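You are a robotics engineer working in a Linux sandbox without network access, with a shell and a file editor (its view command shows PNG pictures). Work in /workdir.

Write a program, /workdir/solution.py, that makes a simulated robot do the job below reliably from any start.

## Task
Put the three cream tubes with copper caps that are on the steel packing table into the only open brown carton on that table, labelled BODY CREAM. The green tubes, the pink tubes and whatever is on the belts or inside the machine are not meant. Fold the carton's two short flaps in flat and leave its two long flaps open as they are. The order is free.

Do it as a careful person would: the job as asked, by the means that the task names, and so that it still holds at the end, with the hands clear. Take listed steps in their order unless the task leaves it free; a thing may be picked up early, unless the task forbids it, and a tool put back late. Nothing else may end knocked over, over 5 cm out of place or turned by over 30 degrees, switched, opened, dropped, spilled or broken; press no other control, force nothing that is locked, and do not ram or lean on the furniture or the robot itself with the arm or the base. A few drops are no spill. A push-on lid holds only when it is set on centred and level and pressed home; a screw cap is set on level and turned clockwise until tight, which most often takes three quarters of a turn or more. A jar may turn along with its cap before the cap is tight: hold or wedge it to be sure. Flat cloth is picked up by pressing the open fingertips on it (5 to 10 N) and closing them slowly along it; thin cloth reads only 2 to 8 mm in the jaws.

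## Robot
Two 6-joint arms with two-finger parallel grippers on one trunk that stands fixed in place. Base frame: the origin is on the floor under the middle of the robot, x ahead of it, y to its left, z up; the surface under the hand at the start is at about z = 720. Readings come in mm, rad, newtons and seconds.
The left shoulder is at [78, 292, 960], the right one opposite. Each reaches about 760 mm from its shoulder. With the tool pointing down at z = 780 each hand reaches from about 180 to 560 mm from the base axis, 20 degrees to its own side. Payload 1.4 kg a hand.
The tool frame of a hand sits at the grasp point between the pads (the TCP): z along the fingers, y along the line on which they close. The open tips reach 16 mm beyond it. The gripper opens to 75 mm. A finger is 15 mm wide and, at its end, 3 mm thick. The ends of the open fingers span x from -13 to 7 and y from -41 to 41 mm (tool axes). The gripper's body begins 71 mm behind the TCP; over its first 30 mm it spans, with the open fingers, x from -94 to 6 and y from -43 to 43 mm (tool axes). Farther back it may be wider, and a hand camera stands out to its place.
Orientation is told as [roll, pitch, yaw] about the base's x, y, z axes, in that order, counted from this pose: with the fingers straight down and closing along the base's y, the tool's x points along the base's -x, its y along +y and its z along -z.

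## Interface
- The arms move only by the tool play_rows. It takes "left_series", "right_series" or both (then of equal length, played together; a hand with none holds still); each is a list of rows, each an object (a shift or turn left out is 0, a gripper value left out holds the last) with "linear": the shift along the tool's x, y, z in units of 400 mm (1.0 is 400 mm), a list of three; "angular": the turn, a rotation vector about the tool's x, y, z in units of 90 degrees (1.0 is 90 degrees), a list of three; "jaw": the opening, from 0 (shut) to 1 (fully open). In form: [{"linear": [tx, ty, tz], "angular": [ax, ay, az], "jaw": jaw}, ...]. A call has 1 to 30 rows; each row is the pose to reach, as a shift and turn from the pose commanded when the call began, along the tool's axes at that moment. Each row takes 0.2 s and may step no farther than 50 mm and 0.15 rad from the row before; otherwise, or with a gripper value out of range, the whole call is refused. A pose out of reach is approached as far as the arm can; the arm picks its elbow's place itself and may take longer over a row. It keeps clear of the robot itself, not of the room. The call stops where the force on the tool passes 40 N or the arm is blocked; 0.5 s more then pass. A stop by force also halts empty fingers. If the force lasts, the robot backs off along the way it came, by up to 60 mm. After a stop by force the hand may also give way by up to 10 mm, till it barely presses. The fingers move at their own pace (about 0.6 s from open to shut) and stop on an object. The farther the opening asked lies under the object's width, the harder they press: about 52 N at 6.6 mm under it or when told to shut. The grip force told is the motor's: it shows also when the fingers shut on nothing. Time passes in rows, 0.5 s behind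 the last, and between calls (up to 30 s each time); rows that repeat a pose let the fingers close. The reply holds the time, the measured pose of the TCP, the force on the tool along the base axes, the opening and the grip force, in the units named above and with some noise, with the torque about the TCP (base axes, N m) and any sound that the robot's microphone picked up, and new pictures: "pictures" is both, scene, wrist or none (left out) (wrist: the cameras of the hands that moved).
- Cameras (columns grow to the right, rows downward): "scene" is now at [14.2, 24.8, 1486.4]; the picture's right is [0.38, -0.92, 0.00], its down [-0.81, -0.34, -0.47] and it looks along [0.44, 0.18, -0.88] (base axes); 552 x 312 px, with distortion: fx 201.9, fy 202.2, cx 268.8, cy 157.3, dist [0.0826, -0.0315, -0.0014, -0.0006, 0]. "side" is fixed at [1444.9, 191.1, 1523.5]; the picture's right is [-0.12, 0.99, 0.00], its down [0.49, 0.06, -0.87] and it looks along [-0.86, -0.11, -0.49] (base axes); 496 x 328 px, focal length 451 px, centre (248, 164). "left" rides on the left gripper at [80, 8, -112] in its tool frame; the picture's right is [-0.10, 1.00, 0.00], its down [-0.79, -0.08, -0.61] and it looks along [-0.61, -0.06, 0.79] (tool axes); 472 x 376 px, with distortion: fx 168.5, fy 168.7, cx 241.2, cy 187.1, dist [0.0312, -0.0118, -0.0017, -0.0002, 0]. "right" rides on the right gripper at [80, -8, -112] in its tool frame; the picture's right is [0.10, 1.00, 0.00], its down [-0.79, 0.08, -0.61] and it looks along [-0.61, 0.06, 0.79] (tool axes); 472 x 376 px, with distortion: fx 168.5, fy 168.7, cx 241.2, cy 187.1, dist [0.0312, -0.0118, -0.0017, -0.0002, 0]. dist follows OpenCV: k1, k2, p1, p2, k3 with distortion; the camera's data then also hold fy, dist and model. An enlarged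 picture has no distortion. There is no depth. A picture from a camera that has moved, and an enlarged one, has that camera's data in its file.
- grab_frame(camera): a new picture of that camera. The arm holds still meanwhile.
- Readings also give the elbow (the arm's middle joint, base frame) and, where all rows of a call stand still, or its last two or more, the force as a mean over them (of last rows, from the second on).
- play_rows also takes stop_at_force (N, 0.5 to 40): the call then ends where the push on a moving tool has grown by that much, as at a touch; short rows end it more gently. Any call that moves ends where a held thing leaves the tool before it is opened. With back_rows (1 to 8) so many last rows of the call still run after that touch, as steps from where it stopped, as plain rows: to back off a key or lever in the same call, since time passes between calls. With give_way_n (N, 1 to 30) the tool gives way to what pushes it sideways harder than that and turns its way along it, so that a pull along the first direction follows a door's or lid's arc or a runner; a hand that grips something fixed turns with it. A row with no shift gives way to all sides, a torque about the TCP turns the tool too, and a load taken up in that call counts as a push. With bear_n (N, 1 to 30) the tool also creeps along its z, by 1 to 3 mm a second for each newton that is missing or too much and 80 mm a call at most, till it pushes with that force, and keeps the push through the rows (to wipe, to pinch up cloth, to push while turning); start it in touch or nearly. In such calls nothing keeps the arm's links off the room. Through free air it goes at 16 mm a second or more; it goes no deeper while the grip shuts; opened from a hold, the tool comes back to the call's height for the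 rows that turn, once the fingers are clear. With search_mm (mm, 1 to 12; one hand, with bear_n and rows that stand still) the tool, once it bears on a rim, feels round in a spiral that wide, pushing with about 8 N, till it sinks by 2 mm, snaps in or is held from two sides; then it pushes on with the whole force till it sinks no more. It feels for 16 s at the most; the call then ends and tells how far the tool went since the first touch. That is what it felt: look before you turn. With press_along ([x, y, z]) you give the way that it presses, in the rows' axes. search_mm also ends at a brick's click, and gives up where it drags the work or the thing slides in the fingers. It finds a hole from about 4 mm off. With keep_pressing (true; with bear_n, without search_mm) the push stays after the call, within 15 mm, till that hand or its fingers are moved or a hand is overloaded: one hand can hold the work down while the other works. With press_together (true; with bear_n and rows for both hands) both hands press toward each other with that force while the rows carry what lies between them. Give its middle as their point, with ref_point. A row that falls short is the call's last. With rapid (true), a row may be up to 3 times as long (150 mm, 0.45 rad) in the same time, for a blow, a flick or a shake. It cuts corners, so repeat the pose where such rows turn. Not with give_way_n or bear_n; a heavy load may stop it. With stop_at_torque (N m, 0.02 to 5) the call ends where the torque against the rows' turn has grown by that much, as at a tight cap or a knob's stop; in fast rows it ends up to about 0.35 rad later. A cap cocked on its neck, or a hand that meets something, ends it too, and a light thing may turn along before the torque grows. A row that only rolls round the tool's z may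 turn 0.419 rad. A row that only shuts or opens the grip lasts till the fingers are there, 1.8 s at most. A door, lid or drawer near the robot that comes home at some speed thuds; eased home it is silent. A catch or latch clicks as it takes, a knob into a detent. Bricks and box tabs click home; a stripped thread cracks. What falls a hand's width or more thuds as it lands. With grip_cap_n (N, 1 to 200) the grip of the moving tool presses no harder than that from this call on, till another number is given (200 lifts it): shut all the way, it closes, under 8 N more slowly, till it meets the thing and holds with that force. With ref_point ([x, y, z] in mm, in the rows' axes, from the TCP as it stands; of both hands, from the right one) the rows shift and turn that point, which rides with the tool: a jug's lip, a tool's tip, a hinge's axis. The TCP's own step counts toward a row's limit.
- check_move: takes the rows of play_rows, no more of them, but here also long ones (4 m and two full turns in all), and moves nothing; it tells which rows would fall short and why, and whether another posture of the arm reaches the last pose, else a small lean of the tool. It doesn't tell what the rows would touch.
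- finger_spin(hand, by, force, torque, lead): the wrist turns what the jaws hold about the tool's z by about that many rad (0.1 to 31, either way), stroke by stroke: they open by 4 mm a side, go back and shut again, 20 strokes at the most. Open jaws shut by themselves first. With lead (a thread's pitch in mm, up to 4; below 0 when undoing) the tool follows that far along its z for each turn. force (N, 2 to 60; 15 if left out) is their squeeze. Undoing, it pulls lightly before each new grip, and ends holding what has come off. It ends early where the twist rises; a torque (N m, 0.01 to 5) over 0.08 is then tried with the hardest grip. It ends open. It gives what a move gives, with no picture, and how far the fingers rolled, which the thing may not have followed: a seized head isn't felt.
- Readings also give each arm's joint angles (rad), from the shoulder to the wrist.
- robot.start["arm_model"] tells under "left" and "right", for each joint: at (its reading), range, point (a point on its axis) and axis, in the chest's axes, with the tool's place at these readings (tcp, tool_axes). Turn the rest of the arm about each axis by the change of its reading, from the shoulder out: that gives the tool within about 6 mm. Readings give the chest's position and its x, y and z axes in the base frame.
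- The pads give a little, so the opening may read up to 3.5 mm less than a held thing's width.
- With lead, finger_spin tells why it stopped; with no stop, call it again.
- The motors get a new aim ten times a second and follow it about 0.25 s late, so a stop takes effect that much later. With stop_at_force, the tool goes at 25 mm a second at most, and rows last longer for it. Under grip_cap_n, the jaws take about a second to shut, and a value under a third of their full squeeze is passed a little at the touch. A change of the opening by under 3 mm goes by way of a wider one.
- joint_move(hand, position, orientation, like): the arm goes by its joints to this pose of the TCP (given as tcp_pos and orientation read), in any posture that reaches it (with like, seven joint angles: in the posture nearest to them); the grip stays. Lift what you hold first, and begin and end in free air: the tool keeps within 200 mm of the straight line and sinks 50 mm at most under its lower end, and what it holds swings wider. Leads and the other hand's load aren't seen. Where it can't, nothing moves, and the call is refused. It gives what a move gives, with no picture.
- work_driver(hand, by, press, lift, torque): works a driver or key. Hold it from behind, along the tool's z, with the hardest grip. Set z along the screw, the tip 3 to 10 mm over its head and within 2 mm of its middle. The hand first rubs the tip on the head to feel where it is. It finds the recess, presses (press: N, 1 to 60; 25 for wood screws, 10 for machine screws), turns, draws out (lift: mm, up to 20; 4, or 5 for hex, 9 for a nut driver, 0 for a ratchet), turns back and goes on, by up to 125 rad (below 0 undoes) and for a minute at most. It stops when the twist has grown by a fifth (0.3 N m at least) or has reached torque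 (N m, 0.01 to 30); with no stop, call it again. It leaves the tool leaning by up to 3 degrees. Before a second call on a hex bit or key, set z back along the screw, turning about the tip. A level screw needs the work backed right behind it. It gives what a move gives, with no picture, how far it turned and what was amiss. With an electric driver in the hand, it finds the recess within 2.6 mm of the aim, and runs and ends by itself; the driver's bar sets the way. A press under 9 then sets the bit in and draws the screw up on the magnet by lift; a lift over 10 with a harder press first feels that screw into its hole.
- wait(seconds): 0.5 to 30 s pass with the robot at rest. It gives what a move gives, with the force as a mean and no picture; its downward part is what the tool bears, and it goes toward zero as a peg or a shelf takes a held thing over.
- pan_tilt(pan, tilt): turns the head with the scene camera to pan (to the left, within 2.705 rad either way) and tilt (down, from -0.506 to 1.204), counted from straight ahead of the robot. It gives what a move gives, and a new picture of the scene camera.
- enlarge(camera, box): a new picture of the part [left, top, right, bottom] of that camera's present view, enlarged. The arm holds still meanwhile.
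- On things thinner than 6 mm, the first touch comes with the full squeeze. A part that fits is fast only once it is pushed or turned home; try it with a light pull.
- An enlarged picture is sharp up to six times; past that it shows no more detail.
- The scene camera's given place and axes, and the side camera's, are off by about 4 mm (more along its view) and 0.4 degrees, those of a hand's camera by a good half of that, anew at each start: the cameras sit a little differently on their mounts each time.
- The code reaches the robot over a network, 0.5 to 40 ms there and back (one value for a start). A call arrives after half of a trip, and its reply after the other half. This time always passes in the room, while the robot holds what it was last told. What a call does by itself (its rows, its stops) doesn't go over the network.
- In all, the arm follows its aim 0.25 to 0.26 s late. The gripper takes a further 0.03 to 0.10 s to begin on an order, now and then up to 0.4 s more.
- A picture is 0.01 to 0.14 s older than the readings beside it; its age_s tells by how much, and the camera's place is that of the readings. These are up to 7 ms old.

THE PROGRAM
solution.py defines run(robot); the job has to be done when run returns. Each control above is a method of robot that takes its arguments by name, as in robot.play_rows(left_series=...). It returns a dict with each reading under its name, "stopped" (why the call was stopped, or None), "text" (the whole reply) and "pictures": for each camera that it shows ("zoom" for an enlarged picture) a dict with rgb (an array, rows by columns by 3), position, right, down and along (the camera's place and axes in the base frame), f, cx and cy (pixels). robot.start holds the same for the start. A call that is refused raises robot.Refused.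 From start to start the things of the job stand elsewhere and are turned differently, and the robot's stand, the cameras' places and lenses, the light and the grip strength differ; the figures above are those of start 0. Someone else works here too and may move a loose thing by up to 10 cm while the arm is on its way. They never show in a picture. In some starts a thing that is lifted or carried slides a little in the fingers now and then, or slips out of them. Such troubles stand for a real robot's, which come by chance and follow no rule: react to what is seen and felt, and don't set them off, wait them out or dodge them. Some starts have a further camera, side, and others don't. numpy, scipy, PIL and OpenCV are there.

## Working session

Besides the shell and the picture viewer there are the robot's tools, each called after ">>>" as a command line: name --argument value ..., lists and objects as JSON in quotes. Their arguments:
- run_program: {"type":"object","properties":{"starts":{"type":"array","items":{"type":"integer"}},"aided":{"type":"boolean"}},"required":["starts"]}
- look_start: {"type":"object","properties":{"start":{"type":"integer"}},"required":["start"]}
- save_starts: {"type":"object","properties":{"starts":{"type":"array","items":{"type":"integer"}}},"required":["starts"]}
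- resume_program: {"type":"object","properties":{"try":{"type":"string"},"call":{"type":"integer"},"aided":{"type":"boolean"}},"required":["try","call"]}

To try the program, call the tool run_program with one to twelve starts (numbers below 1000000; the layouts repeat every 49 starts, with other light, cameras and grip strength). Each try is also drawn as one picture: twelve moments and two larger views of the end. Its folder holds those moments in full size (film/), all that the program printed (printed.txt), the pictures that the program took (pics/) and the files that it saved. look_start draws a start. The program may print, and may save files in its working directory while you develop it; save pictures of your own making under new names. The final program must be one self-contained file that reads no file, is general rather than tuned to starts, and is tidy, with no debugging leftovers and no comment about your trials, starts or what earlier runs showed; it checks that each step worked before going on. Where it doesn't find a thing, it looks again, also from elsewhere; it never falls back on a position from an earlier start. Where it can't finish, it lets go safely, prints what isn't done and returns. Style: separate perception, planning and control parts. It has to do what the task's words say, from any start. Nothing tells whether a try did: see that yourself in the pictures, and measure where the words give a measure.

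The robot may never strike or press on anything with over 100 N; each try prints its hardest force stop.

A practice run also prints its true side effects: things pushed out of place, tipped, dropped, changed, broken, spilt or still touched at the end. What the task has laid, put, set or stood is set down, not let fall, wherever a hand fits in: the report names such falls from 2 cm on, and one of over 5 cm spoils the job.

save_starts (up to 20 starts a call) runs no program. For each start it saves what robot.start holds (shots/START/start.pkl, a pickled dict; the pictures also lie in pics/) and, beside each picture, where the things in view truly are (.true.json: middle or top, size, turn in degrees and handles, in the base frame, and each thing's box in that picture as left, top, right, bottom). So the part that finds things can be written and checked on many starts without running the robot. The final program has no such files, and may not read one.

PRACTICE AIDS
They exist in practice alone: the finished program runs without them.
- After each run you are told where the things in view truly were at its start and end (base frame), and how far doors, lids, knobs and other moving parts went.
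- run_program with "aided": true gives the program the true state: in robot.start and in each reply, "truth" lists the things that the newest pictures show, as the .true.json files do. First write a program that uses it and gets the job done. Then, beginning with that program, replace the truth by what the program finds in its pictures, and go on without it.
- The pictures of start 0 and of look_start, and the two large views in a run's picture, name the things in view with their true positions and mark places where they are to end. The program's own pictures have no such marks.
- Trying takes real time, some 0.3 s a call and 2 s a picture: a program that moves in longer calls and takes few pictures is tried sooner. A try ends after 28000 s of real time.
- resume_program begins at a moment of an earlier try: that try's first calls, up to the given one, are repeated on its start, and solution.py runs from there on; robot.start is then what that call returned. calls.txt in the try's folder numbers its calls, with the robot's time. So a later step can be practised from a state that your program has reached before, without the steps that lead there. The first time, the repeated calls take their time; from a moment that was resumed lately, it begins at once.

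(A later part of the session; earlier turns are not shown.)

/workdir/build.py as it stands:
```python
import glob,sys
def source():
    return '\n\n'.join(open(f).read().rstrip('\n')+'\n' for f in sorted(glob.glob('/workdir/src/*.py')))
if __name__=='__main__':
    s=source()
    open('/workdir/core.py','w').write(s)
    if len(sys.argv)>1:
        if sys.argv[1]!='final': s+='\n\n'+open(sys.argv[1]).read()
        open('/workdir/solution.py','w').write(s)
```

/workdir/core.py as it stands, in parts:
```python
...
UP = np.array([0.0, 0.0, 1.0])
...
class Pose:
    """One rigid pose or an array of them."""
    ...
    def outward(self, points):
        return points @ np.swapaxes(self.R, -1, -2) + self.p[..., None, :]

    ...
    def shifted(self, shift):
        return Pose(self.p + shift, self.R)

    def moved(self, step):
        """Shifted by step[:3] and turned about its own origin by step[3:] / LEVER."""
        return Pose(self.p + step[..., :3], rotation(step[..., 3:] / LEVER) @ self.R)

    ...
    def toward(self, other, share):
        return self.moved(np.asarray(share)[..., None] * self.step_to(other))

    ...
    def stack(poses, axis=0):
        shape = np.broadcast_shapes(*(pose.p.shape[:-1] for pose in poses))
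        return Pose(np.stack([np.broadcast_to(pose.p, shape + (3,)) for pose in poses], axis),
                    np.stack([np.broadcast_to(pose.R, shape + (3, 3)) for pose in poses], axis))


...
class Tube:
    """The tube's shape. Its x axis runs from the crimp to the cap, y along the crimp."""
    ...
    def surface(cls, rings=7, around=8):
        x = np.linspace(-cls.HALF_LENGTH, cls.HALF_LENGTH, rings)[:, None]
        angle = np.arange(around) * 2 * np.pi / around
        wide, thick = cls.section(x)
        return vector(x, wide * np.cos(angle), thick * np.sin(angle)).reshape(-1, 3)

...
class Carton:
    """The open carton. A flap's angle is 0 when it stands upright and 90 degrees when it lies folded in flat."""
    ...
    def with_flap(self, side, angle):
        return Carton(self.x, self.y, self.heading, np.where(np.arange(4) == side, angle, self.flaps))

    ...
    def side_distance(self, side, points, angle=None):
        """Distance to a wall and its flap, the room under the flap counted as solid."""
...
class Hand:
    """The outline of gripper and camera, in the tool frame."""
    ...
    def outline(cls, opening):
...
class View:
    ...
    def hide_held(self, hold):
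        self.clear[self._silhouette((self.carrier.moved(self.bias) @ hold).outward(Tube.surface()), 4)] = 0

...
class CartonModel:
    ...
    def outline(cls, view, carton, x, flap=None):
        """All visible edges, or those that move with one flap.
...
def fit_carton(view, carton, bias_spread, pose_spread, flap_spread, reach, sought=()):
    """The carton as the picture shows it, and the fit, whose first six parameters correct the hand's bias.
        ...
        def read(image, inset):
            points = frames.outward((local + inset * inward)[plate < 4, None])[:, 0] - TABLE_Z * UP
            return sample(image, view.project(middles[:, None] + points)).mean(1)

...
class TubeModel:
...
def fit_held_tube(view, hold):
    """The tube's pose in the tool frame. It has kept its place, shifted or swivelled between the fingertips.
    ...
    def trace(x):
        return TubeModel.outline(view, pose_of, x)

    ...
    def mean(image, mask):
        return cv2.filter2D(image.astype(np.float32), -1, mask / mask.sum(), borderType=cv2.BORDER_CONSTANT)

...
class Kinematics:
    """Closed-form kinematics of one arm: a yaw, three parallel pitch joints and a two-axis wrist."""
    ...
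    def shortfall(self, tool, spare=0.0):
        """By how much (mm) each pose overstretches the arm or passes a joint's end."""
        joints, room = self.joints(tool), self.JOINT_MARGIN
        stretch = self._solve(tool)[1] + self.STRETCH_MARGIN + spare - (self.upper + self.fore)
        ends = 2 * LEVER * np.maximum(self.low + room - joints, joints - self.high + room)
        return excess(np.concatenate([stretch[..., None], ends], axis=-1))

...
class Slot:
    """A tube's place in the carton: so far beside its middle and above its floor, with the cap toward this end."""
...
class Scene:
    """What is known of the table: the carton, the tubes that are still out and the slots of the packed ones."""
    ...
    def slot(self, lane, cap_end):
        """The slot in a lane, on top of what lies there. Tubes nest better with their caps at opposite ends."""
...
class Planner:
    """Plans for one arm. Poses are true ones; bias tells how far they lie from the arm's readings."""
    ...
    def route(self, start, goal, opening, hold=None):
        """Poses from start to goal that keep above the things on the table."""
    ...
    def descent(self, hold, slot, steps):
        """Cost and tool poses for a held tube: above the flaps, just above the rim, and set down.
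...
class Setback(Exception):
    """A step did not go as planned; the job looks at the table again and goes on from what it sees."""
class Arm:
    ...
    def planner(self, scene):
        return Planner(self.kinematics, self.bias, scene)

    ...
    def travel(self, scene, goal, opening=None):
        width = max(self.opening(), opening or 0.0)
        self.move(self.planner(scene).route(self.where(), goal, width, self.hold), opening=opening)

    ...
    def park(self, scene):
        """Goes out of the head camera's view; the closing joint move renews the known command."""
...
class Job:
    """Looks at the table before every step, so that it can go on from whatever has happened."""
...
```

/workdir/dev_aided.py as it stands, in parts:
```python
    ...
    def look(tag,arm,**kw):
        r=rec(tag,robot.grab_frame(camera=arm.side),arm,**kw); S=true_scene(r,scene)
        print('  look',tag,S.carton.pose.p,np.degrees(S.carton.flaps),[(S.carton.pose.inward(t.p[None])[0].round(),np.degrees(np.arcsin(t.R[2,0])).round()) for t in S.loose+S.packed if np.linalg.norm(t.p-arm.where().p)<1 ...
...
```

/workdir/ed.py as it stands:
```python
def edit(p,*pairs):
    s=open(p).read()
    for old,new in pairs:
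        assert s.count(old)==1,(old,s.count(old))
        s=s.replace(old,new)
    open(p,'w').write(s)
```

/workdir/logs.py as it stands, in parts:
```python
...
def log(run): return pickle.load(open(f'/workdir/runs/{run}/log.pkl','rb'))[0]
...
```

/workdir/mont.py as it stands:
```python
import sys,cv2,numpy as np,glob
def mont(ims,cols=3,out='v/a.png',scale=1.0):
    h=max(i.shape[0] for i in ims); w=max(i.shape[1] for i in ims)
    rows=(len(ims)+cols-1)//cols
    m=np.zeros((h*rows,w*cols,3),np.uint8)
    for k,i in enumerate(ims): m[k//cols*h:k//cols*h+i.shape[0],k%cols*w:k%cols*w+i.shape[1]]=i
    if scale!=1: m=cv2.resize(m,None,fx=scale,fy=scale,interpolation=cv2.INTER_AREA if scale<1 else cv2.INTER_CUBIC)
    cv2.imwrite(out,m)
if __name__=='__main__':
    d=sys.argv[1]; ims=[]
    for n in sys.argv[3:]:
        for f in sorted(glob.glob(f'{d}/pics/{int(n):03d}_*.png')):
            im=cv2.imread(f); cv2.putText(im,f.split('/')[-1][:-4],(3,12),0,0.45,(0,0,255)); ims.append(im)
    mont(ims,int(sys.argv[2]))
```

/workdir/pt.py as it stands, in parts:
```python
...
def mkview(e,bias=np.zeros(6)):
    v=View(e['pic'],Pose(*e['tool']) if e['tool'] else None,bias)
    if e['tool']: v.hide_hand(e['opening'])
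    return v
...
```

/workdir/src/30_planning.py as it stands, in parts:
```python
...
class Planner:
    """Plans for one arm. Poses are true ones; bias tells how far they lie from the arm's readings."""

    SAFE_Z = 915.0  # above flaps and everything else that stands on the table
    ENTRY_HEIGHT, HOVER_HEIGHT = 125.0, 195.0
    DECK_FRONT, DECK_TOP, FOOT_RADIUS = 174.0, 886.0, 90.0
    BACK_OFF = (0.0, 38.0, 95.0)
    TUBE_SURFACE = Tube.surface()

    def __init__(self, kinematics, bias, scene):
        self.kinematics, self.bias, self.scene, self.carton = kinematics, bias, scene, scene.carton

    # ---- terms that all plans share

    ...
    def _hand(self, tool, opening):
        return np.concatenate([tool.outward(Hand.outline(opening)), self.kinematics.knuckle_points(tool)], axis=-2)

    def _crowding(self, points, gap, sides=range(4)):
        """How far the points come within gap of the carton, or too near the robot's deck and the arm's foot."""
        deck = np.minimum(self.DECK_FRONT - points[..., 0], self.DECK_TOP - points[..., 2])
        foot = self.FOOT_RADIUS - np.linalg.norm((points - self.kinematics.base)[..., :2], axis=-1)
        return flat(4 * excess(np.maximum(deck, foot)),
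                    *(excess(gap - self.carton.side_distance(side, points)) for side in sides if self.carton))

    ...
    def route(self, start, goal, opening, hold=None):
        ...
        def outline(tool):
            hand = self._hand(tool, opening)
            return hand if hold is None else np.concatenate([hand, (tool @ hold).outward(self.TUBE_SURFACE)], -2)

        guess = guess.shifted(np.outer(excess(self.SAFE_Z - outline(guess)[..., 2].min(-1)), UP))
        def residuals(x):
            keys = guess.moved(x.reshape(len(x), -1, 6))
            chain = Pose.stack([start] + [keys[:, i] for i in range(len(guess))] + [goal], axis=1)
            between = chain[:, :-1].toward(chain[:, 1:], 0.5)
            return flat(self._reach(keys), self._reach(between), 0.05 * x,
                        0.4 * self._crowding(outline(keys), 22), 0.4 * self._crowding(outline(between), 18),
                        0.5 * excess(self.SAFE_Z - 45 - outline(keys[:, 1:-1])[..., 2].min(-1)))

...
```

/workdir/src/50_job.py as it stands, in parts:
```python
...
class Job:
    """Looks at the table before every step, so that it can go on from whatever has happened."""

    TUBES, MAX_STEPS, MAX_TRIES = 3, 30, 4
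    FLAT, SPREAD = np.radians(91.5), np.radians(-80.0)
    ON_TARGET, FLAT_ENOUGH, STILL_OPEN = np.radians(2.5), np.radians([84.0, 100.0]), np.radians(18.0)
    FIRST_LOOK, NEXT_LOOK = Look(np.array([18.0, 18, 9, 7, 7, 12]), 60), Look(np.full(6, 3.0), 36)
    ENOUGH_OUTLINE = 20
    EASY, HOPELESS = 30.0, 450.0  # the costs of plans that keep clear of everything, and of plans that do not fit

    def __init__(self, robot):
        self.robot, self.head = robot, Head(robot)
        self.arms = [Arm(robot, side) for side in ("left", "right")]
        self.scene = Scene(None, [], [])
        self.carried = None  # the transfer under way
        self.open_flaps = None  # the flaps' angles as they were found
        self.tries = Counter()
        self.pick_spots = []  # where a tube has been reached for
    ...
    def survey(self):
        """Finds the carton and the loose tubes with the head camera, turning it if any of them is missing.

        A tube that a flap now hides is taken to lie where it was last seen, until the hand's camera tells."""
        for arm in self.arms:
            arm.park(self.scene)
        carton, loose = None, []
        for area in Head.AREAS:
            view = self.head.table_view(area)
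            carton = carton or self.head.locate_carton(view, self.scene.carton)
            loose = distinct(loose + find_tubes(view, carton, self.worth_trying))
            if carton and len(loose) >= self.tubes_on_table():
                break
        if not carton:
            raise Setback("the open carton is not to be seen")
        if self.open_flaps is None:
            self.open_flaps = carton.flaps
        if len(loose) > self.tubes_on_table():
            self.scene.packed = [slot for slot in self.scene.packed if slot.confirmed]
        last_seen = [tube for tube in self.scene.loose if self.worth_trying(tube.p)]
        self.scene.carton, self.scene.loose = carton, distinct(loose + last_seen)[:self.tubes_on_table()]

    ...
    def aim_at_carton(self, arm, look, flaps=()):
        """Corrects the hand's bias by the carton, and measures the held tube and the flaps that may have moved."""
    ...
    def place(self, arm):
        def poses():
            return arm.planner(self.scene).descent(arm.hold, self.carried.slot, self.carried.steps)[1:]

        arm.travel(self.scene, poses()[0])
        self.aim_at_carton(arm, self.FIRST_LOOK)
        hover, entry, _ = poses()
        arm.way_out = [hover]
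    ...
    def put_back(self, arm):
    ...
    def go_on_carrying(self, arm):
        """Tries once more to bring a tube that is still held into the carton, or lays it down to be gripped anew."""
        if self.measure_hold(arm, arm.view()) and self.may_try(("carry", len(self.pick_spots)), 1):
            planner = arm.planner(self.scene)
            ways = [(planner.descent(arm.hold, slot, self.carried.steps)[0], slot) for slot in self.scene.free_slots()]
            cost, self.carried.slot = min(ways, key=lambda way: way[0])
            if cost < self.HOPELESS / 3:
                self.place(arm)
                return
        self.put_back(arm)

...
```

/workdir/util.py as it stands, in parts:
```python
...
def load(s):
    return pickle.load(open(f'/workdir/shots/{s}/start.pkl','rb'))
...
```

View /workdir/v/a.png

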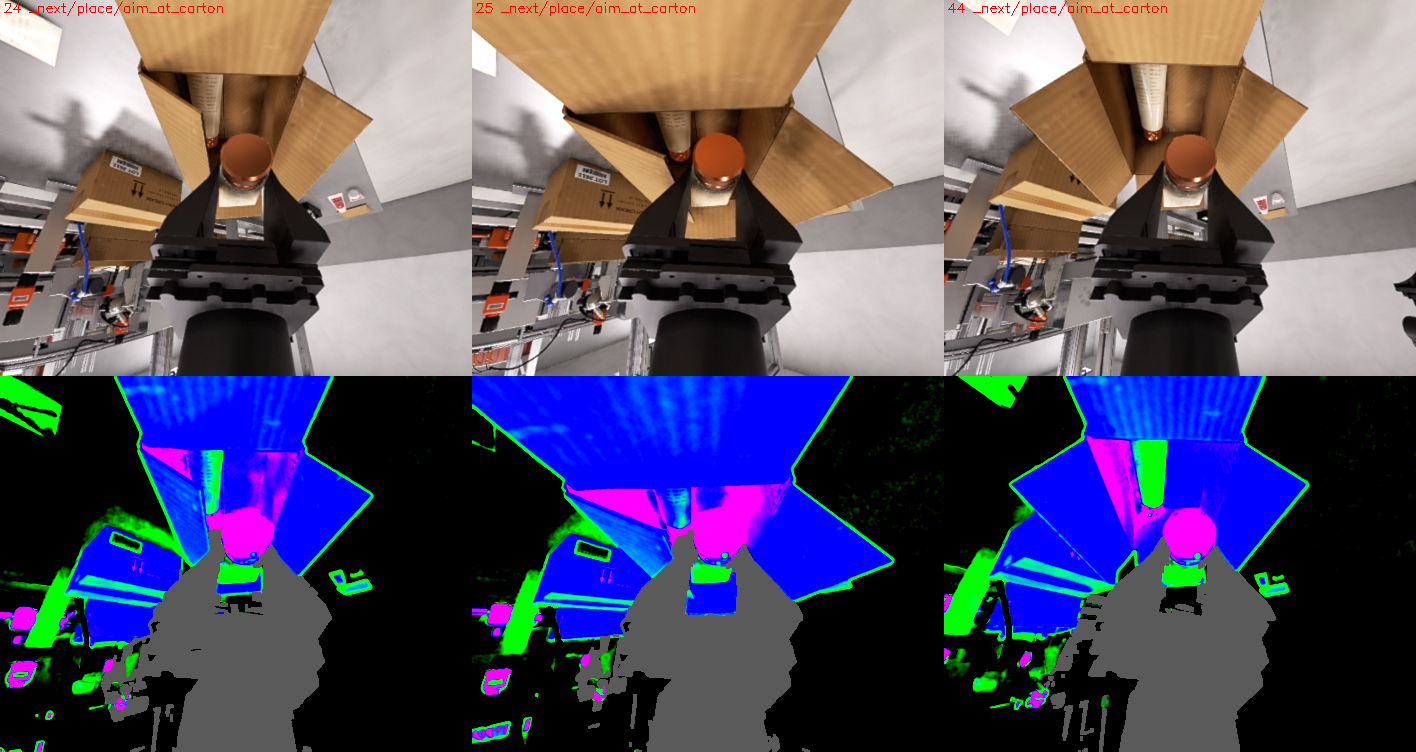

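```bash
cd /workdir && cat logs.py && cat > rc1.py <<'EOF'
from pt import *
import pickle,sys
np.set_printoptions(precision=1,suppress=True,linewidth=200)
L,M=pickle.load(open('runs/029_start318/log.pkl','rb'))
e=L[23]; hold=Pose(*L[24]['hold']); bias=L[24]['bias']; c=L[24]['carton']; carton=Carton(*c)
for side,cmds,rep in M:
    if abs(rep['clock']-206.3)<0.2 or abs(rep['clock']-319.6)<0.2:
        if rep['clock']>300: hold=Pose(*L[44]['hold']); bias=L[44]['bias']; carton=Carton(*L[44]['carton'])
        print(rep['clock'],len(cmds),bias)
        for p,R in cmds:
            tool=Pose(p,R).moved(bias); t=(tool@hold).outward(Tube.surface(15)); h=tool.outward(Hand.outline(40))
            print(tool.p, 'tube low',t[:,2].min().round(),'hand low',h[:,2].min().round(),'tube',np.array([carton.side_distance(s,t).min() for s in range(4)]),'hand',np.array([carton.side_distance(s,h).min() for s in range(4)]))
EOF
python3 rc1.py
```

```text
import pickle,numpy as np,cv2
from mont import mont
def log(run): return pickle.load(open(f'/workdir/runs/{run}/log.pkl','rb'))[0]
def moves(run): return pickle.load(open(f'/workdir/runs/{run}/log.pkl','rb'))[1]
def show(run,idx,cols=4,crop=None,scale=1.0):
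    L=log(run); ims=[]
    for i in idx:
        im=np.array(L[i]['pic']['rgb'])[...,::-1].copy()
        if crop: im=im[crop[1]:crop[3],crop[0]:crop[2]].copy()
        cv2.putText(im,f"{i} {L[i]['tag']}",(3,12),0,0.45,(0,0,255)); ims.append(im)
    mont(ims,cols,scale=scale)
206.3 18 [ 4.8 -4.1  2.6  1.2 -1.  -2.5]
[ 529.1 -334.5  831.1] tube low 809.0 hand low 812.0 tube [240.9  38.5 171.1  55.6] hand [273.6  85.8 229.4 101.5]
[ 536.2 -330.9  854.6] tube low 829.0 hand low 835.0 tube [228.7  46.3 178.9  43.4] hand [277.9  99.6 242.5 106.3]
[ 543.3 -327.4  878.1] tube low 850.0 hand low 859.0 tube [217.   54.7 187.3  44.9] hand [285.6 105.1 255.  111.2]
[ 550.4 -323.8  901.5] tube low 870.0 hand low 883.0 tube [205.8  63.6 196.2  39.4] hand [293.5 113.9 263.2 115.2]
[ 557.5 -320.2  925. ] tube low 891.0 hand low 907.0 tube [195.2  73.  205.6  34.8] hand [294.8 128.6 271.7 118.3]
[ 564.  -307.5  931.8] tube low 892.0 hand low 913.0 tube [183.5  79.6 212.2  32.7] hand [289.  124.  267.7 107.6]
[ 570.5 -294.8  938.7] tube low 894.0 hand low 919.0 tube [173.5  87.  219.6  40.1] hand [279.1 119.6 265.7  93. ]
[ 577.1 -282.1  945.5] tube low 896.0 hand low 925.0 tube [165.   95.2 227.8  48.3] hand [274.4 116.9 266.2  78.7]
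[ 574.4 -254.1  946.3] tube low 902.0 hand low 926.0 tube [152.5  75.6 207.1  27.5] hand [260.6 101.9 249.   67.1]
[ 571.7 -226.1  947.1] tube low 907.0 hand low 928.0 tube [140.   82.9 193.5  16.6] hand [246.9  85.5 231.3  55. ]
[ 569.1 -198.   947.8] tube low 912.0 hand low 929.0 tube [127.6  84.4 180.1  22.1] hand [233.1  85.4 213.7  43.3]
[ 559.  -170.3  947.5] tube low 916.0 hand low 930.0 tube [118.1  83.7 157.3  27.2] hand [222.2  88.4 191.7  39.1]
[ 549.  -142.6  947.2] tube low 919.0 hand low 928.0 tube [108.8  85.5 134.7  32.5] hand [211.3  91.1 169.7  37.7]
[ 538.9 -114.8  946.8] tube low 922.0 hand low 927.0 tube [ 99.7  87.4 112.5  44.8] hand [200.5  92.4 147.7  37.9]
[534.8 -87.7 943.5] tube low 920.0 hand low 924.0 tube [ 85.6  87.1 101.1  61.9] hand [186.9  92.  127.3  53.6]
[530.6 -60.6 940.1] tube low 918.0 hand low 920.0 tube [72.2 86.5 90.1 74.8] hand [173.3  91.7 107.1  69.3]
[526.5 -33.6 936.8] tube low 915.0 hand low 917.0 tube [59.2 85.9 79.3 83.4] hand [159.8  91.3  87.   85.2]
[523.2 -22.9 941. ] tube low 919.0 hand low 921.0 tube [58.6 90.7 77.4 92.3] hand [158.5  96.2  81.4  95.7]
319.6 18 [ 5.2 -4.2  2.4  1.2 -0.8 -2.4]
[ 533.5 -350.9  831.1] tube low 809.0 hand low 811.0 tube [264.3  27.4 134.9  79. ] hand [307.7 106.4 193.7 122.4]
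[ 538.5 -347.7  859.2] tube low 838.0 hand low 840.0 tube [255.2  28.2 142.2  69.9] hand [313.8 106.4 206.6 119.8]
[ 543.4 -344.6  887.3] tube low 866.0 hand low 869.0 tube [246.5  23.  149.9  61.2] hand [330.1 114.8 213.9 117.5]
[ 548.3 -341.4  915.5] tube low 894.0 hand low 897.0 tube [238.3  52.2 164.9  53. ] hand [339.4 110.  219.8 117.1]
[ 555.8 -330.5  923. ] tube low 900.0 hand low 904.0 tube [222.7  54.9 173.8  40.5] hand [331.5  96.6 222.4 118.6]
[ 563.4 -319.6  930.5] tube low 902.0 hand low 912.0 tube [212.3  60.1 183.5  31.5] hand [319.9  87.1 226.  113. ]
[ 571.  -308.6  938. ] tube low 904.0 hand low 919.0 tube [203.8  66.3 193.6  20.5] hand [314.4  87.3 229.7 105.6]
[ 578.5 -297.7  945.5] tube low 907.0 hand low 926.0 tube [196.4  71.9 204.3  21.6] hand [304.3  87.7 233.5 101.9]
[ 573.3 -268.8  946.2] tube low 910.0 hand low 927.0 tube [181.   75.2 182.9  18.5] hand [287.5  81.5 216.4  83.8]
[ 568.1 -239.9  946.9] tube low 913.0 hand low 928.0 tube [166.   77.7 161.7  23.5] hand [270.9  82.5 199.3  69.5]
[ 562.9 -210.9  947.5] tube low 916.0 hand low 929.0 tube [151.3  80.  140.6  28.9] hand [254.2  83.6 182.2  54.8]
[ 560.6 -184.6  946.3] tube low 916.0 hand low 928.0 tube [135.1  80.2 130.5  32.7] hand [238.4  83.1 166.8  42.5]
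[ 558.3 -158.3  945. ] tube low 917.0 hand low 927.0 tube [119.1  81.6 120.4  38.8] hand [222.5  86.  151.4  35.8]
[ 555.9 -132.   943.8] tube low 917.0 hand low 926.0 tube [103.2  84.  110.4  52.1] hand [206.6  89.  136.1  42.9]
[ 551.6 -106.9  941.3] tube low 917.0 hand low 923.0 tube [88.8 84.7 99.5 62.6] hand [191.7  89.9 119.4  56.8]
[547.2 -81.7 938.9] tube low 917.0 hand low 920.0 tube [74.5 85.5 88.7 72.7] hand [176.7  90.2 102.7  70.6]
[542.8 -56.5 936.4] tube low 915.0 hand low 917.0 tube [60.2 86.  78.  82.7] hand [161.8  90.5  86.1  84.5]
[540.  -46.2 940.9] tube low 919.0 hand low 921.0 tube [58.7 91.2 76.8 91.2] hand [159.5  96.   81.8  94.1]
```

```bash
cd /workdir && ls runs | sed 's/_start.*//' | uniq -c | tail -12 && ls shots | head -3 && ls runs/029_start318 && cat > rc2.py <<'EOF'
"""clearance of logged travels (with 14 mm sag), as logged and as re-planned by the present core"""
from pt import *
import pickle,sys,glob,re
np.set_printoptions(precision=1,suppress=True,linewidth=200)
st=pickle.load(open(sorted(glob.glob('shots/*/start.pkl'))[0],'rb'))
KIN={s:Kinematics(st['arm_model'][s],np.array(st['chest position'])) for s in('left','right')}
def clear(poses,hold,carton,opening,sag):
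    out=[]
    dense=[a.toward(b,s) for a,b in zip(poses[:-1],poses[1:]) for s in np.linspace(0,1,6)[1:]]
    T=Pose.stack(dense); pts=T.outward(Hand.outline(opening))
    if hold is not None: pts=np.concatenate([pts,(T@hold).outward(Tube.surface(15))],-2)
    pts=pts-sag*UP
    d=np.min([carton.side_distance(s,pts).min(-1) for s in range(4)],axis=0)
    far=(np.linalg.norm(T.p-poses[0].p,axis=-1)>45)&(np.linalg.norm(T.p-poses[-1].p,axis=-1)>45)
    return d[far].min() if far.any() else 99
rows=[]
for d in sorted(glob.glob('runs/02[4789]_*')):
    L,M=pickle.load(open(d+'/log.pkl','rb'))
    lines=open(d+'/trace.txt').read().split('\n'); k=-1; items=[]
    for i,l in enumerate(lines):
        m=re.match(r' +(\w+) (left|right) t=',l)
        if m:
            k+=1
            if m.group(1)=='travel':
                nxt=re.match(r' +#(\d+) ',lines[i+1])
                if nxt: items.append((k,int(nxt.group(1))))
    for k,j in items:
        side,cmds,rep=M[k]; e=L[j]
        if e['side']!=side or not e['carton'] or len(cmds)<6: continue
        hold=Pose(*e['hold']) if e['hold'] else None; carton=Carton(*e['carton']); bias=e['bias']
        poses=[Pose(p,R).moved(bias) for p,R in cmds]; op=e['opening']
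        a=clear(poses,hold,carton,op,14)
        pl=Planner(KIN[side],bias,Scene(carton,[],[])); new=[poses[0]]+pl.route(poses[0],poses[-1],op,hold)
        b=clear(new,hold,carton,op,14); short=KIN[side].shortfall(Pose.stack(new[1:-1]).moved(-bias)).max()
        length=lambda ps:sum(np.linalg.norm(u.p-v.p) for u,v in zip(ps[:-1],ps[1:]))
        rows.append((a,b,short,length(poses),length(new),hold is not None,d[5:],j,e['tag']))
for held in (True,False):
    r=[x for x in rows if x[5]==held]; A=np.array([x[:5] for x in r])
    print('held',held,len(r),'logged pct',np.percentile(A[:,0],[0,1,5,25,50]),'new',np.percentile(A[:,1],[0,1,5,25,50]),'short',np.percentile(A[:,2],[50,95,100]),'len',A[:,3:].mean(0))
    for x in sorted(r,key=lambda x:min(x[:2]))[:10]: print('  ',np.array(x[:5]),x[6:])
EOF
time python3 rc2.py
```

```text
      6 018
      7 019
      7 020
      8 021
      8 022
     10 023
      8 024
      3 025
      4 026
     11 027
     12 028
     12 029
0
1
10
calls.txt
film
film.png
log.pkl
pics
printed.txt
solution.py
trace.txt
held True 133 logged pct [ 3.3  3.6  5.7  9.3 10.6] new [ 3.7  4.1  6.3  9.6 11. ] short [0.  0.  0.2] len [417.6 417.3]
   [  3.3   6.7   0.  438.  442.6] ('028_start295', 6, 'pack_next/place/aim_at_carton')
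   [  3.5   7.9   0.  491.3 457.8] ('027_start298', 22, 'pack_next/place/aim_at_carton')
   [  3.6   3.7   0.  414.3 416. ] ('029_start318', 24, 'pack_next/place/aim_at_carton')
   [  3.9   4.2   0.1 403.3 399.9] ('029_start318', 44, 'pack_next/place/aim_at_carton')
   [  6.4   4.1   0.  409.  415.8] ('028_start313', 29, 'pack_next/place/aim_at_carton')
   [  4.4   4.8   0.  444.7 442.5] ('027_start295', 6, 'pack_next/place/aim_at_carton')
   [  5.1   5.2   0.  420.4 421. ] ('029_start324', 6, 'pack_next/place/aim_at_carton')
   [  5.8   5.4   0.  368.1 359.2] ('027_start299', 6, 'pack_next/place/aim_at_carton')
   [  5.6   5.7   0.  377.8 380.7] ('028_start299', 6, 'pack_next/place/aim_at_carton')
   [  5.7   6.7   0.  365.2 368.7] ('029_start318', 52, 'pack_next/place/aim_at_carton')
held False 273 logged pct [ 9.1  9.6 12.5 31.9 48.9] new [ 9.4  9.6 13.7 34.4 54.6] short [0. 0. 0.] len [562.3 562. ]
   [  9.1   9.4   0.  943.8 942.6] ('024_start215', 24, 'pack_next/pick/aim_at_tube')
   [  9.4   9.6   0.  985.3 986.2] ('024_start196', 18, 'pack_next/pick/aim_at_tube')
   [  9.4   9.6   0.  987.9 986.1] ('024_start196', 21, 'pack_next/pick/aim_at_tube')
   [   9.7    9.6    0.  1013.6 1010.5] ('027_start294', 31, 'pack_next/pick/aim_at_tube')
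   [  9.7  11.1   0.  957.  955.7] ('027_start305', 43, 'swing/aim_at_carton')
   [ 10.5  10.5   0.  675.  676.1] ('029_start328', 50, 'swing/aim_at_carton')
   [ 10.7  11.    0.  755.5 754.8] ('028_start314', 35, 'swing/aim_at_carton')
   [ 10.7  13.5   0.  878.4 878.8] ('027_start294', 39, 'swing/aim_at_carton')
   [ 10.7  16.1   0.  884.5 883.8] ('024_start196', 37, 'swing/aim_at_carton')
   [ 10.8  11.8   0.  648.9 648.7] ('028_start309', 35, 'swing/aim_at_carton')
real	1m34.326s
user	1m33.139s
sys	0m1.084s
```

```bash
cd /workdir && python3 - <<'EOF'
from ed import edit
edit('src/30_planning.py',
('''    SAFE_Z = 915.0  # above flaps and everything else that stands on the table
''','''    SAFE_Z = 915.0  # above flaps and everything else that stands on the table
    SAG = 15.0  # how far the travelling arm may hang below its command
'''),
('''            hand = self._hand(tool, opening)
            return hand if hold is None else np.concatenate([hand, (tool @ hold).outward(self.TUBE_SURFACE)], -2)
''','''            low = tool.shifted(-self.SAG * UP)
            hand = self._hand(low, opening)
            return hand if hold is None else np.concatenate([hand, (low @ hold).outward(self.TUBE_SURFACE)], -2)
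'''),
('''0.4 * self._crowding(outline(keys), 22), 0.4 * self._crowding(outline(between), 18),''',
 '''0.4 * self._crowding(outline(keys), 28), 0.4 * self._crowding(outline(between), 28),'''))
EOF
python3 build.py && time python3 rc2.py
```

```text
held True 133 logged pct [ 3.3  3.6  5.7  9.3 10.6] new [13.7 14.3 20.6 25.9 28. ] short [0.  0.1 0.3] len [417.6 444.4]
   [  3.3  22.7   0.  438.  460.4] ('028_start295', 6, 'pack_next/place/aim_at_carton')
   [  3.5  24.8   0.2 491.3 507.7] ('027_start298', 22, 'pack_next/place/aim_at_carton')
   [  3.6  22.4   0.  414.3 425.3] ('029_start318', 24, 'pack_next/place/aim_at_carton')
   [  3.9  25.2   0.  403.3 427. ] ('029_start318', 44, 'pack_next/place/aim_at_carton')
   [  4.4  27.7   0.  444.7 468.2] ('027_start295', 6, 'pack_next/place/aim_at_carton')
   [  5.1  25.8   0.  420.4 444.8] ('029_start324', 6, 'pack_next/place/aim_at_carton')
   [  5.6  21.6   0.  377.8 424.4] ('028_start299', 6, 'pack_next/place/aim_at_carton')
   [  5.7  25.5   0.1 365.2 381.4] ('029_start318', 52, 'pack_next/place/aim_at_carton')
   [  5.8  21.8   0.  368.1 414.4] ('027_start299', 6, 'pack_next/place/aim_at_carton')
   [  6.2  34.8   0.3 501.8 489.5] ('024_start196', 32, 'pack_next/place/aim_at_carton')
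held False 273 logged pct [ 9.1  9.6 12.5 31.9 48.9] new [21.9 22.9 27.4 36.3 49.4] short [0.  0.  0.2] len [562.3 573.1]
   [  9.1  23.    0.  943.8 955.6] ('024_start215', 24, 'pack_next/pick/aim_at_tube')
   [  9.4  22.    0.  985.3 991.4] ('024_start196', 18, 'pack_next/pick/aim_at_tube')
   [  9.4  21.9   0.  987.9 990.9] ('024_start196', 21, 'pack_next/pick/aim_at_tube')
   [   9.7   25.9    0.  1013.6 1022.5] ('027_start294', 31, 'pack_next/pick/aim_at_tube')
   [  9.7  28.9   0.1 957.  972.3] ('027_start305', 43, 'swing/aim_at_carton')
   [ 10.5  28.5   0.  675.  694.4] ('029_start328', 50, 'swing/aim_at_carton')
   [ 10.7  26.3   0.  755.5 768.7] ('028_start314', 35, 'swing/aim_at_carton')
   [ 10.7  28.8   0.  878.4 897.9] ('027_start294', 39, 'swing/aim_at_carton')
   [ 10.7  29.3   0.  884.5 904. ] ('024_start196', 37, 'swing/aim_at_carton')
   [ 10.8  28.3   0.  648.9 663.1] ('028_start309', 35, 'swing/aim_at_carton')
real	1m33.324s
user	1m32.606s
sys	0m0.740s
```

```bash
cd /workdir && cat > rc3.py <<'EOF'
from pt import *
import glob,sys
from multiprocessing import Pool
np.set_printoptions(precision=1,suppress=True,linewidth=200)
def one(d):
    out=[]; L=log(d[5:])
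    for j,e in enumerate(L):
        if not e['tag'].endswith('place/aim_at_carton') or e['hold'] is None: continue
        first=not L[j-1]['tag'].endswith('place/aim_at_carton')
        if not first: continue
        v=mkview(e,e['bias']); hold=Pose(*e['hold']); h,f=fit_held_tube(v,hold)
        if f.support>0.45: hold=h
        v.hide_held(hold); c=Carton(*e['carton']); look=Job.FIRST_LOOK
        f0,fit0=fit_carton(v,c,look.spread,0.3,0.03,look.reach)
        t=time.time()
        f1,fit1=fit_carton(v,c,look.spread,0.3,0.03,look.reach,range(4))
        out.append((d[5:],j,np.degrees(f1.flaps-c.flaps),fit0.support,fit1.support,np.abs(fit1.x[:6]-fit0.x[:6]).max(),time.time()-t))
    return out
if __name__=='__main__':
    with Pool(2) as p: rows=sum(p.map(one,sorted(glob.glob('runs/02[2-9]_*'))),[])
    print(len(rows),'support pct',np.percentile([r[3] for r in rows],[0,1,5,25,50])*100,'time',np.mean([r[-1] for r in rows]))
    for r in sorted(rows,key=lambda r:-np.abs(r[2]).max())[:14]: print(r[:2],r[2],np.array(r[3:6])*[100,100,1])
    for r in sorted(rows,key=lambda r:r[3])[:8]: print(' low',r[:2],r[2],np.array(r[3:6])*[100,100,1])
EOF
time OMP_NUM_THREADS=1 python3 rc3.py
```

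```text
235 support pct [20.3 75.3 79.9 88.6 91. ] time 0.17139318040076723
('029_start318', 24) [ 0.  -0.  -0.  55.2] [55.7 67.7  1.2]
('027_start299', 35) [ 0.7  0.  -0.  52.4] [79.8 93.3  3.8]
('027_start299', 43) [ 0.   0.3  0.  51.6] [77.8 90.7  1.3]
('027_start295', 23) [  0.    0.1  -0.  -16. ] [80.5 87.   1.6]
('027_start295', 6) [  0.    0.2  -0.  -11.1] [76.7 89.7  1.4]
('022_start25', 14) [ 0.   1.4 -0.1 -0.1] [94.9 94.9  0. ]
('028_start312', 6) [-0.   1.3 -0.2 -0.3] [91.5 91.5  0. ]
('027_start302', 6) [ 1.3  0.   0.1 -0.4] [89.8 89.8  0. ]
('027_start297', 14) [ 1.3  0.   0.1 -0.3] [92.8 92.8  0. ]
('022_start25', 22) [ 0.   1.3  0.1 -0.2] [89.6 89.6  0. ]
('022_start25', 6) [ 0.   1.2  0.1 -0.2] [93.2 93.2  0. ]
('027_start295', 38) [ 1.1  0.   0.  -0.3] [91.8 91.8  0. ]
('028_start312', 22) [ 0.   1.  -0.2 -0.1] [91.3 91.3  0. ]
('022_start27', 6) [-1.   0.  -0.1 -0.4] [92. 92.  0.]
 low ('025_start247', 61) [ 0.   0.  -0.   0.1] [20.3 20.3  0. ]
 low ('029_start318', 24) [ 0.  -0.  -0.  55.2] [55.7 67.7  1.2]
 low ('025_start257', 75) [-0.   0.  -0.3  0. ] [75. 75.  0.]
 low ('023_start39', 14) [ 0.  -0.1 -0.  -0. ] [76. 76.  0.]
 low ('027_start295', 6) [  0.    0.2  -0.  -11.1] [76.7 89.7  1.4]
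 low ('022_start33', 22) [ 0.  -0.  -0.1 -0.1] [77.1 77.1  0. ]
 low ('027_start299', 43) [ 0.   0.3  0.  51.6] [77.8 90.7  1.3]
 low ('022_start33', 30) [0.  0.1 0.  0. ] [78.1 78.1  0. ]
real	1m1.150s
user	1m55.526s
sys	0m2.219s
```

```bash
cd /workdir && cat > rc4.py <<'EOF'
from pt import *
import glob,sys
from multiprocessing import Pool
np.set_printoptions(precision=1,suppress=True,linewidth=200)
def prep(e,bias):
    v=mkview(e,bias); hold=Pose(*e['hold']); h,f=fit_held_tube(v,hold)
    v.hide_held(h if f.support>0.45 else hold); return v
def one(d):
    out=[]; L=log(d[5:])
    for j,e in enumerate(L[:-1]):
        if not e['tag'].endswith('place/aim_at_carton') or e['hold'] is None: continue
        if L[j-1]['tag'].endswith('place/aim_at_carton') or not L[j+1]['tag'].endswith('place/aim_at_carton') or L[j+1]['hold'] is None: continue
        c=Carton(*e['carton']); res=[]
        for sp,sought in ((0.03,()),(0.14,range(4))):
            v=prep(e,e['bias']); f1,fit1=fit_carton(v,c,Job.FIRST_LOOK.spread,0.3,sp,60,sought)
            c2=Carton(c.x,c.y,c.heading,f1.flaps if sought else c.flaps); b=e['bias']+fit1.x[:6]
            v=prep(L[j+1],b); f2,fit2=fit_carton(v,c2,Job.NEXT_LOOK.spread,0.3,0.03,36)
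            res.append((b+fit2.x[:6],fit2.support,np.degrees(c2.flaps)))
        out.append((d[5:],j,res[1][0]-res[0][0],res[0][1],res[1][1],res[0][2],res[1][2]))
    return out
if __name__=='__main__':
    with Pool(2) as p: rows=sum(p.map(one,sorted(glob.glob('runs/02[4789]_*'))),[])
    D=np.array([r[2] for r in rows]); print(len(rows),'rms',D.std(0),'max',np.abs(D).max(0),'support',np.mean([r[3:5] for r in rows],0)*100)
    for k in (5,6): print('long flap err',np.percentile(np.abs(np.array([r[k][2:] for r in rows])+35),[50,90,99]))
    for r in sorted(rows,key=lambda r:-np.abs(r[2]).max())[:10]: print(r[:2],r[2],np.array(r[3:5])*100,r[5],r[6])
EOF
time OMP_NUM_THREADS=1 python3 rc4.py
```

```text
130 rms [0.6 0.3 0.4 0.3 0.6 0.3] max [4.7 2.  2.8 2.3 3.8 2.8] support [88.5 89.3]
long flap err [ 1.2  3.  11. ]
long flap err [1.6 3.1 4.5]
('028_start295', 6) [-4.7 -2.   1.6  1.8 -2.8 -0.4] [75.7 92. ] [-36.2 -36.  -36.  -28.1] [-36.2 -35.6 -36.5 -35.5]
('027_start299', 35) [-1.6  0.2 -2.8 -0.7 -3.8  0.2] [63.7 89.7] [-38.  -38.8 -39.  -90.9] [-36.3 -38.8 -38.3 -36.8]
('029_start318', 24) [ 1.7 -1.  -1.5  2.3 -0.9  2.8] [62.4 54.1] [-36.8 -78.7 -35.6 -36.5] [-36.5 -79.3 -37.   20.6]
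('027_start299', 43) [ 2.5 -0.   0.3 -0.2  2.8  0.8] [60.2 86.5] [-37.9 -38.8 -39.  -90.4] [-37.9 -35.7 -39.4 -38.2]
('024_start244', 34) [ 0.2  0.4  0.8 -0.6  1.2  0. ] [81.9 87.9] [-40.1 -81.9 -38.2 -38.3] [-40.1 -78.6 -36.9 -32.7]
('027_start295', 6) [ 1.  -0.2 -0.   0.4  1.   0.5] [78.  90.9] [-37.  -36.7 -35.6 -24.9] [-37.  -35.8 -35.8 -35.1]
('027_start302', 25) [-0.  -1.  -0.4  1.  -0.1  0.2] [88.7 90.2] [-71.2 -36.4 -38.8 -36.4] [-72.1 -36.4 -36.7 -36.3]
('028_start299', 6) [-1.  -0.2  0.3  0.  -0.7 -0.2] [85.5 84.4] [-36.  -37.  -37.  -33.4] [-36.  -36.5 -38.  -36.4]
('029_start321', 6) [ 0.6  0.5  0.1 -0.7  0.8 -0.1] [88.  89.2] [-35.  -35.1 -35.6 -35.3] [-37.7 -35.1 -35.3 -37.1]
('024_start244', 22) [ 0.1  0.2  0.4 -0.2  0.7 -0.1] [84.3 87.7] [-39.2 -81.8 -38.2 -38.1] [-37.3 -79.  -37.  -36.5]
real	2m4.205s
user	3m25.661s
sys	0m2.308s
```

```bash
cd /workdir && python3 - <<'EOF'
from ed import edit
edit('src/50_job.py',
('''    EASY, HOPELESS = 30.0, 450.0  # the costs of plans that keep clear of everything, and of plans that do not fit
''','''    EASY, TIGHT, HOPELESS = 30.0, 150.0, 450.0  # the costs of plans that keep clear, that barely fit, that do not
'''),
('''            return arm.planner(self.scene).descent(arm.hold, self.carried.slot, self.carried.steps)[1:]

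        arm.travel(self.scene, poses()[0])
        self.aim_at_carton(arm, self.FIRST_LOOK)
''','''            cost, *way = arm.planner(self.scene).descent(arm.hold, self.carried.slot, self.carried.steps)
            if cost > self.carried.cost + self.TIGHT:
                raise Setback("the way into the carton is no longer free")
            return way

        arm.travel(self.scene, poses()[0])
        self.aim_at_carton(arm, self.FIRST_LOOK, range(4))
'''),
('''            if cost < self.HOPELESS / 3:''','''            if cost < self.TIGHT:'''),
('''        for arm in self.arms:
            try:
                if arm.hold is not None:
                    self.put_back(arm)
                arm.park(self.scene)
            except (Setback, self.robot.Refused) as setback:
                print(f"The {arm.side} hand may not be clear: {setback}")
''','''        for arm in self.arms:
            for _ in range(self.MAX_TRIES):
                try:
                    if arm.hold is not None:
                        self.put_back(arm)
                    arm.park(self.scene)
                    break
                except (Setback, self.robot.Refused) as setback:
                    print(f"The {arm.side} hand is not clear yet: {setback}")
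'''))
EOF
python3 build.py && cat > rc5.py <<'EOF'
from pt import *
L=log('029_start318'); e=L[24]
import pickle,glob
st=pickle.load(open(sorted(glob.glob('shots/*/start.pkl'))[0],'rb'))
K=Kinematics(st['arm_model']['right'],np.array(st['chest position']))
for a in (-35,-20,-10,0,10,20,35):
    c=Carton(*e['carton']).with_flap(3,np.radians(a)); sc=Scene(c,[],[Slot(-25,0,0)])
    r=Planner(K,e['bias'],sc).descent(Pose(*e['hold']),sc.slot(34,1),np.zeros((2,6))); print(a,round(r[0]))
EOF
python3 rc5.py; grep -n "may have been moved" -B6 -A32 runs/028_start313/trace.txt | cut -c1-200; grep -n "may have been moved" -B8 -A6 runs/028_start308/trace.txt | cut -c1-200
```

```text
-35 31
-20 31
-10 31
0 31
10 31
20 96
35 612
171-SURVEY carton [496.7 134.5] -16.9 flaps [-36.6  90.2 -35.8 -35.1] loose [] packed [(35, 0, 0), (-25, 0, 1), (36, 21, 1)] (1.9s)
172-SWINGPLAN side 0 to 92 right cost 78 (1.2s)
173-SWINGPLAN side 0 to 92 right cost 78 (1.2s)
174-      swing right t=288.5 p=[ 200.5 -520.3 1018.4] lag=[-0.5  0.3  1.6] o=0.0  
175-      travel right t=294.8 p=[625.9  15.2 918.3] lag=[-2.6  2.  -9.8] o=0.0  
176-   #43 carton [496.7 134.6] -16.9 flaps [-36.5  90.7 -35.8 -34.9] +-[1.4 1.5] bias [ -3.1 -23.2  14.    6.3   0.9  -0.7] sup 0.88/71 
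177:Looking again: the carton may have been moved
178-      travel right t=301.3 p=[ 201.5 -522.  1018.7] lag=[-1.5  2.   1.3] o=0.0  
179-   #45 carton [496.6 134.6] -17.0 flaps [-36.7  90.3 -35.6 -35.1] +-[2.5 1.4] bias [0.  0.  3.2 0.  0.  0. ] sup 0.89/164 
180-SURVEY carton [496.6 134.6] -17.0 flaps [-36.7  90.3 -35.6 -35.1] loose [] packed [(35, 0, 0), (-25, 0, 1), (36, 21, 1)] (2.2s)
181-SWINGPLAN side 0 to 92 right cost 78 (1.3s)
182-SWINGPLAN side 0 to 92 right cost 78 (1.3s)
183-      swing right t=307.6 p=[ 201.6 -521.4 1018.1] lag=[-1.6  1.4  1.9] o=0.0  
184-      travel right t=313.9 p=[624.1  14.3 917.8] lag=[-1.   2.1 -9.4] o=0.0  
185-   #46 carton [496.6 134.6] -17.0 flaps [-36.7  90.7 -35.6 -34.9] +-[1.3 1.4] bias [ -3.  -23.7  13.9   7.    1.3  -1. ] sup 0.88/72 
186-   adapted cost 130 
187-      swing right t=316.9 p=[637.6  37.5 890.5] lag=[-1.1  1.2 -7.9] o=0.0  
188-   #47 carton [496.6 134.6] -16.9 flaps [-36.7  90.3 -35.6 -35.2] +-[1.3 1.7] bias [ -4.5 -24.5  13.3   6.4   0.5  -0.7] sup 0.92/60 
189-      push_flap right t=319.7 p=[561.2  64.6 887.7] lag=[-1.1  1.4  9.6] o=0.0  
190-   #48 carton [496.6 134.5] -17.0 flaps [ 24.8  90.1 -35.3 -35.4] +-[1.1 1.7] bias [ -3.3 -16.9   8.5   8.3  -1.   -1.8] sup 0.66/68 
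191-      push_flap right t=321.9 p=[523.3  83.3 873.9] lag=[-2.2 -1.1 -7.4] o=0.0  
192-   #49 carton [496.6 134.5] -17.0 flaps [ 74.8  90.3 -34.9 -35. ] +-[0.7 1.2] bias [ -2.  -10.4   1.    7.3   0.6  -1.8] sup 0.77/78 
193-      push_flap right t=324.0 p=[521.2  90.6 859.5] lag=[-1.8 -0.3 -9.1] o=0.0  
194-   #50 carton [496.6 134.6] -17.0 flaps [ 85.   90.4 -35.3 -34.9] +-[0.7 1.1] bias [-1.7 -9.9 -0.9  7.6  1.3 -1.7] sup 0.83/81 
195-      push_flap right t=325.0 p=[520.7  91.2 854.9] lag=[-1.7  0.1 -9.9] o=0.0  
196-   #51 carton [496.6 134.6] -17.0 flaps [ 89.   90.4 -35.2 -34.7] +-[0.8 1. ] bias [ -1.3 -10.   -1.4   8.2   1.3  -1.3] sup 0.86/80 
197-      withdraw right t=326.9 p=[517.7  84.6 892.8] lag=[-0.8  0.1 13.6] o=0.0  
198-      travel right t=333.6 p=[ 200.7 -532.  1016.8] lag=[-2.   2.   1.8] o=0.0  
199-   #53 carton [495.8 135. ] -17.3 flaps [ 90.2  90.1 -35.4 -34.5] +-[1.3 1.4] bias [0.  0.  2.9 0.  0.  0. ] sup 0.90/160 
200-SURVEY carton [495.8 135. ] -17.3 flaps [ 90.2  90.1 -35.4 -34.5] loose [] packed [(35, 0, 0), (-25, 0, 1), (36, 21, 1)] (2.7s)
201-Done: three tubes packed, both short flaps folded in.
20-      settle_on right t=46.6 p=[ 318.6 -204.   738.4] lag=[ -4.9   2.9 -13.1] o=59.4  
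21-      pick right t=47.9 p=[ 323.1 -202.7  737.9] lag=[ -9.4   1.6 -12.6] o=46.5  
22-      withdraw right t=50.0 p=[ 315.5 -205.6  821.7] lag=[1.7 1.7 6.4] o=46.5  
23-   #5 held d=[  1.8   4.5   0.4 -12.4  -0.4   7. ] tip [-17.3   0.3  -5.9] sup 0.85/30 
24-   descent cost 7 rest [ 1.2 23.  22.1] 
25-      travel right t=59.3 p=[423.9  98.2 939.6] lag=[ 2.8  2.3 -0.2] o=46.5  
26-   #6 held d=[ 0.1  1.  -0.3 -0.6  0.2 -0.9] tip [-17.1  -0.8  -6.1] sup 0.89/28 
27-   #6 carton [411.1 105.6] -45.7 flaps [-35.6 -35.7 -36.3 -35.2] +-[0.8 1.7] bias [  5.2 -22.2  -7.4  -2.9   3.9   1.6] sup 0.90/69 
28:Looking again: the carton may have been moved
29-      travel right t=67.1 p=[ 196.  -524.6 1019.9] lag=[-2.6  2.   2.3] o=46.5  
30-   #8 carton [411.  105.5] -45.7 flaps [-35.9 -35.7 -36.4 -34.7] +-[1.5 0.7] bias [0.  0.  0.1 0.  0.  0. ] sup 0.89/140 
31-   #8 tube [ 458.  -219.2] -90.1 bias [0. 0. 0. 0. 0. 0.] sup 0.90/66 
32-   #8 tube [377.1 341.5] -90.2 bias [0. 0. 0. 0. 0. 0.] sup 0.95/76 
33-SURVEY carton [411.  105.5] -45.7 flaps [-35.9 -35.7 -36.4 -34.7] loose [[458.0, -219.0], [377.0, 341.0]] packed [] (2.2s)
34-   #9 held d=[ 0.4 -0.3  0.1  1.  -0.1 -2.4] tip [-16.8  -0.2  -6.1] sup 0.90/30 
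```

```bash
cd /workdir && python3 build.py dev_log.py && awk 'length>120' core.py
```

```text
(no output)
```

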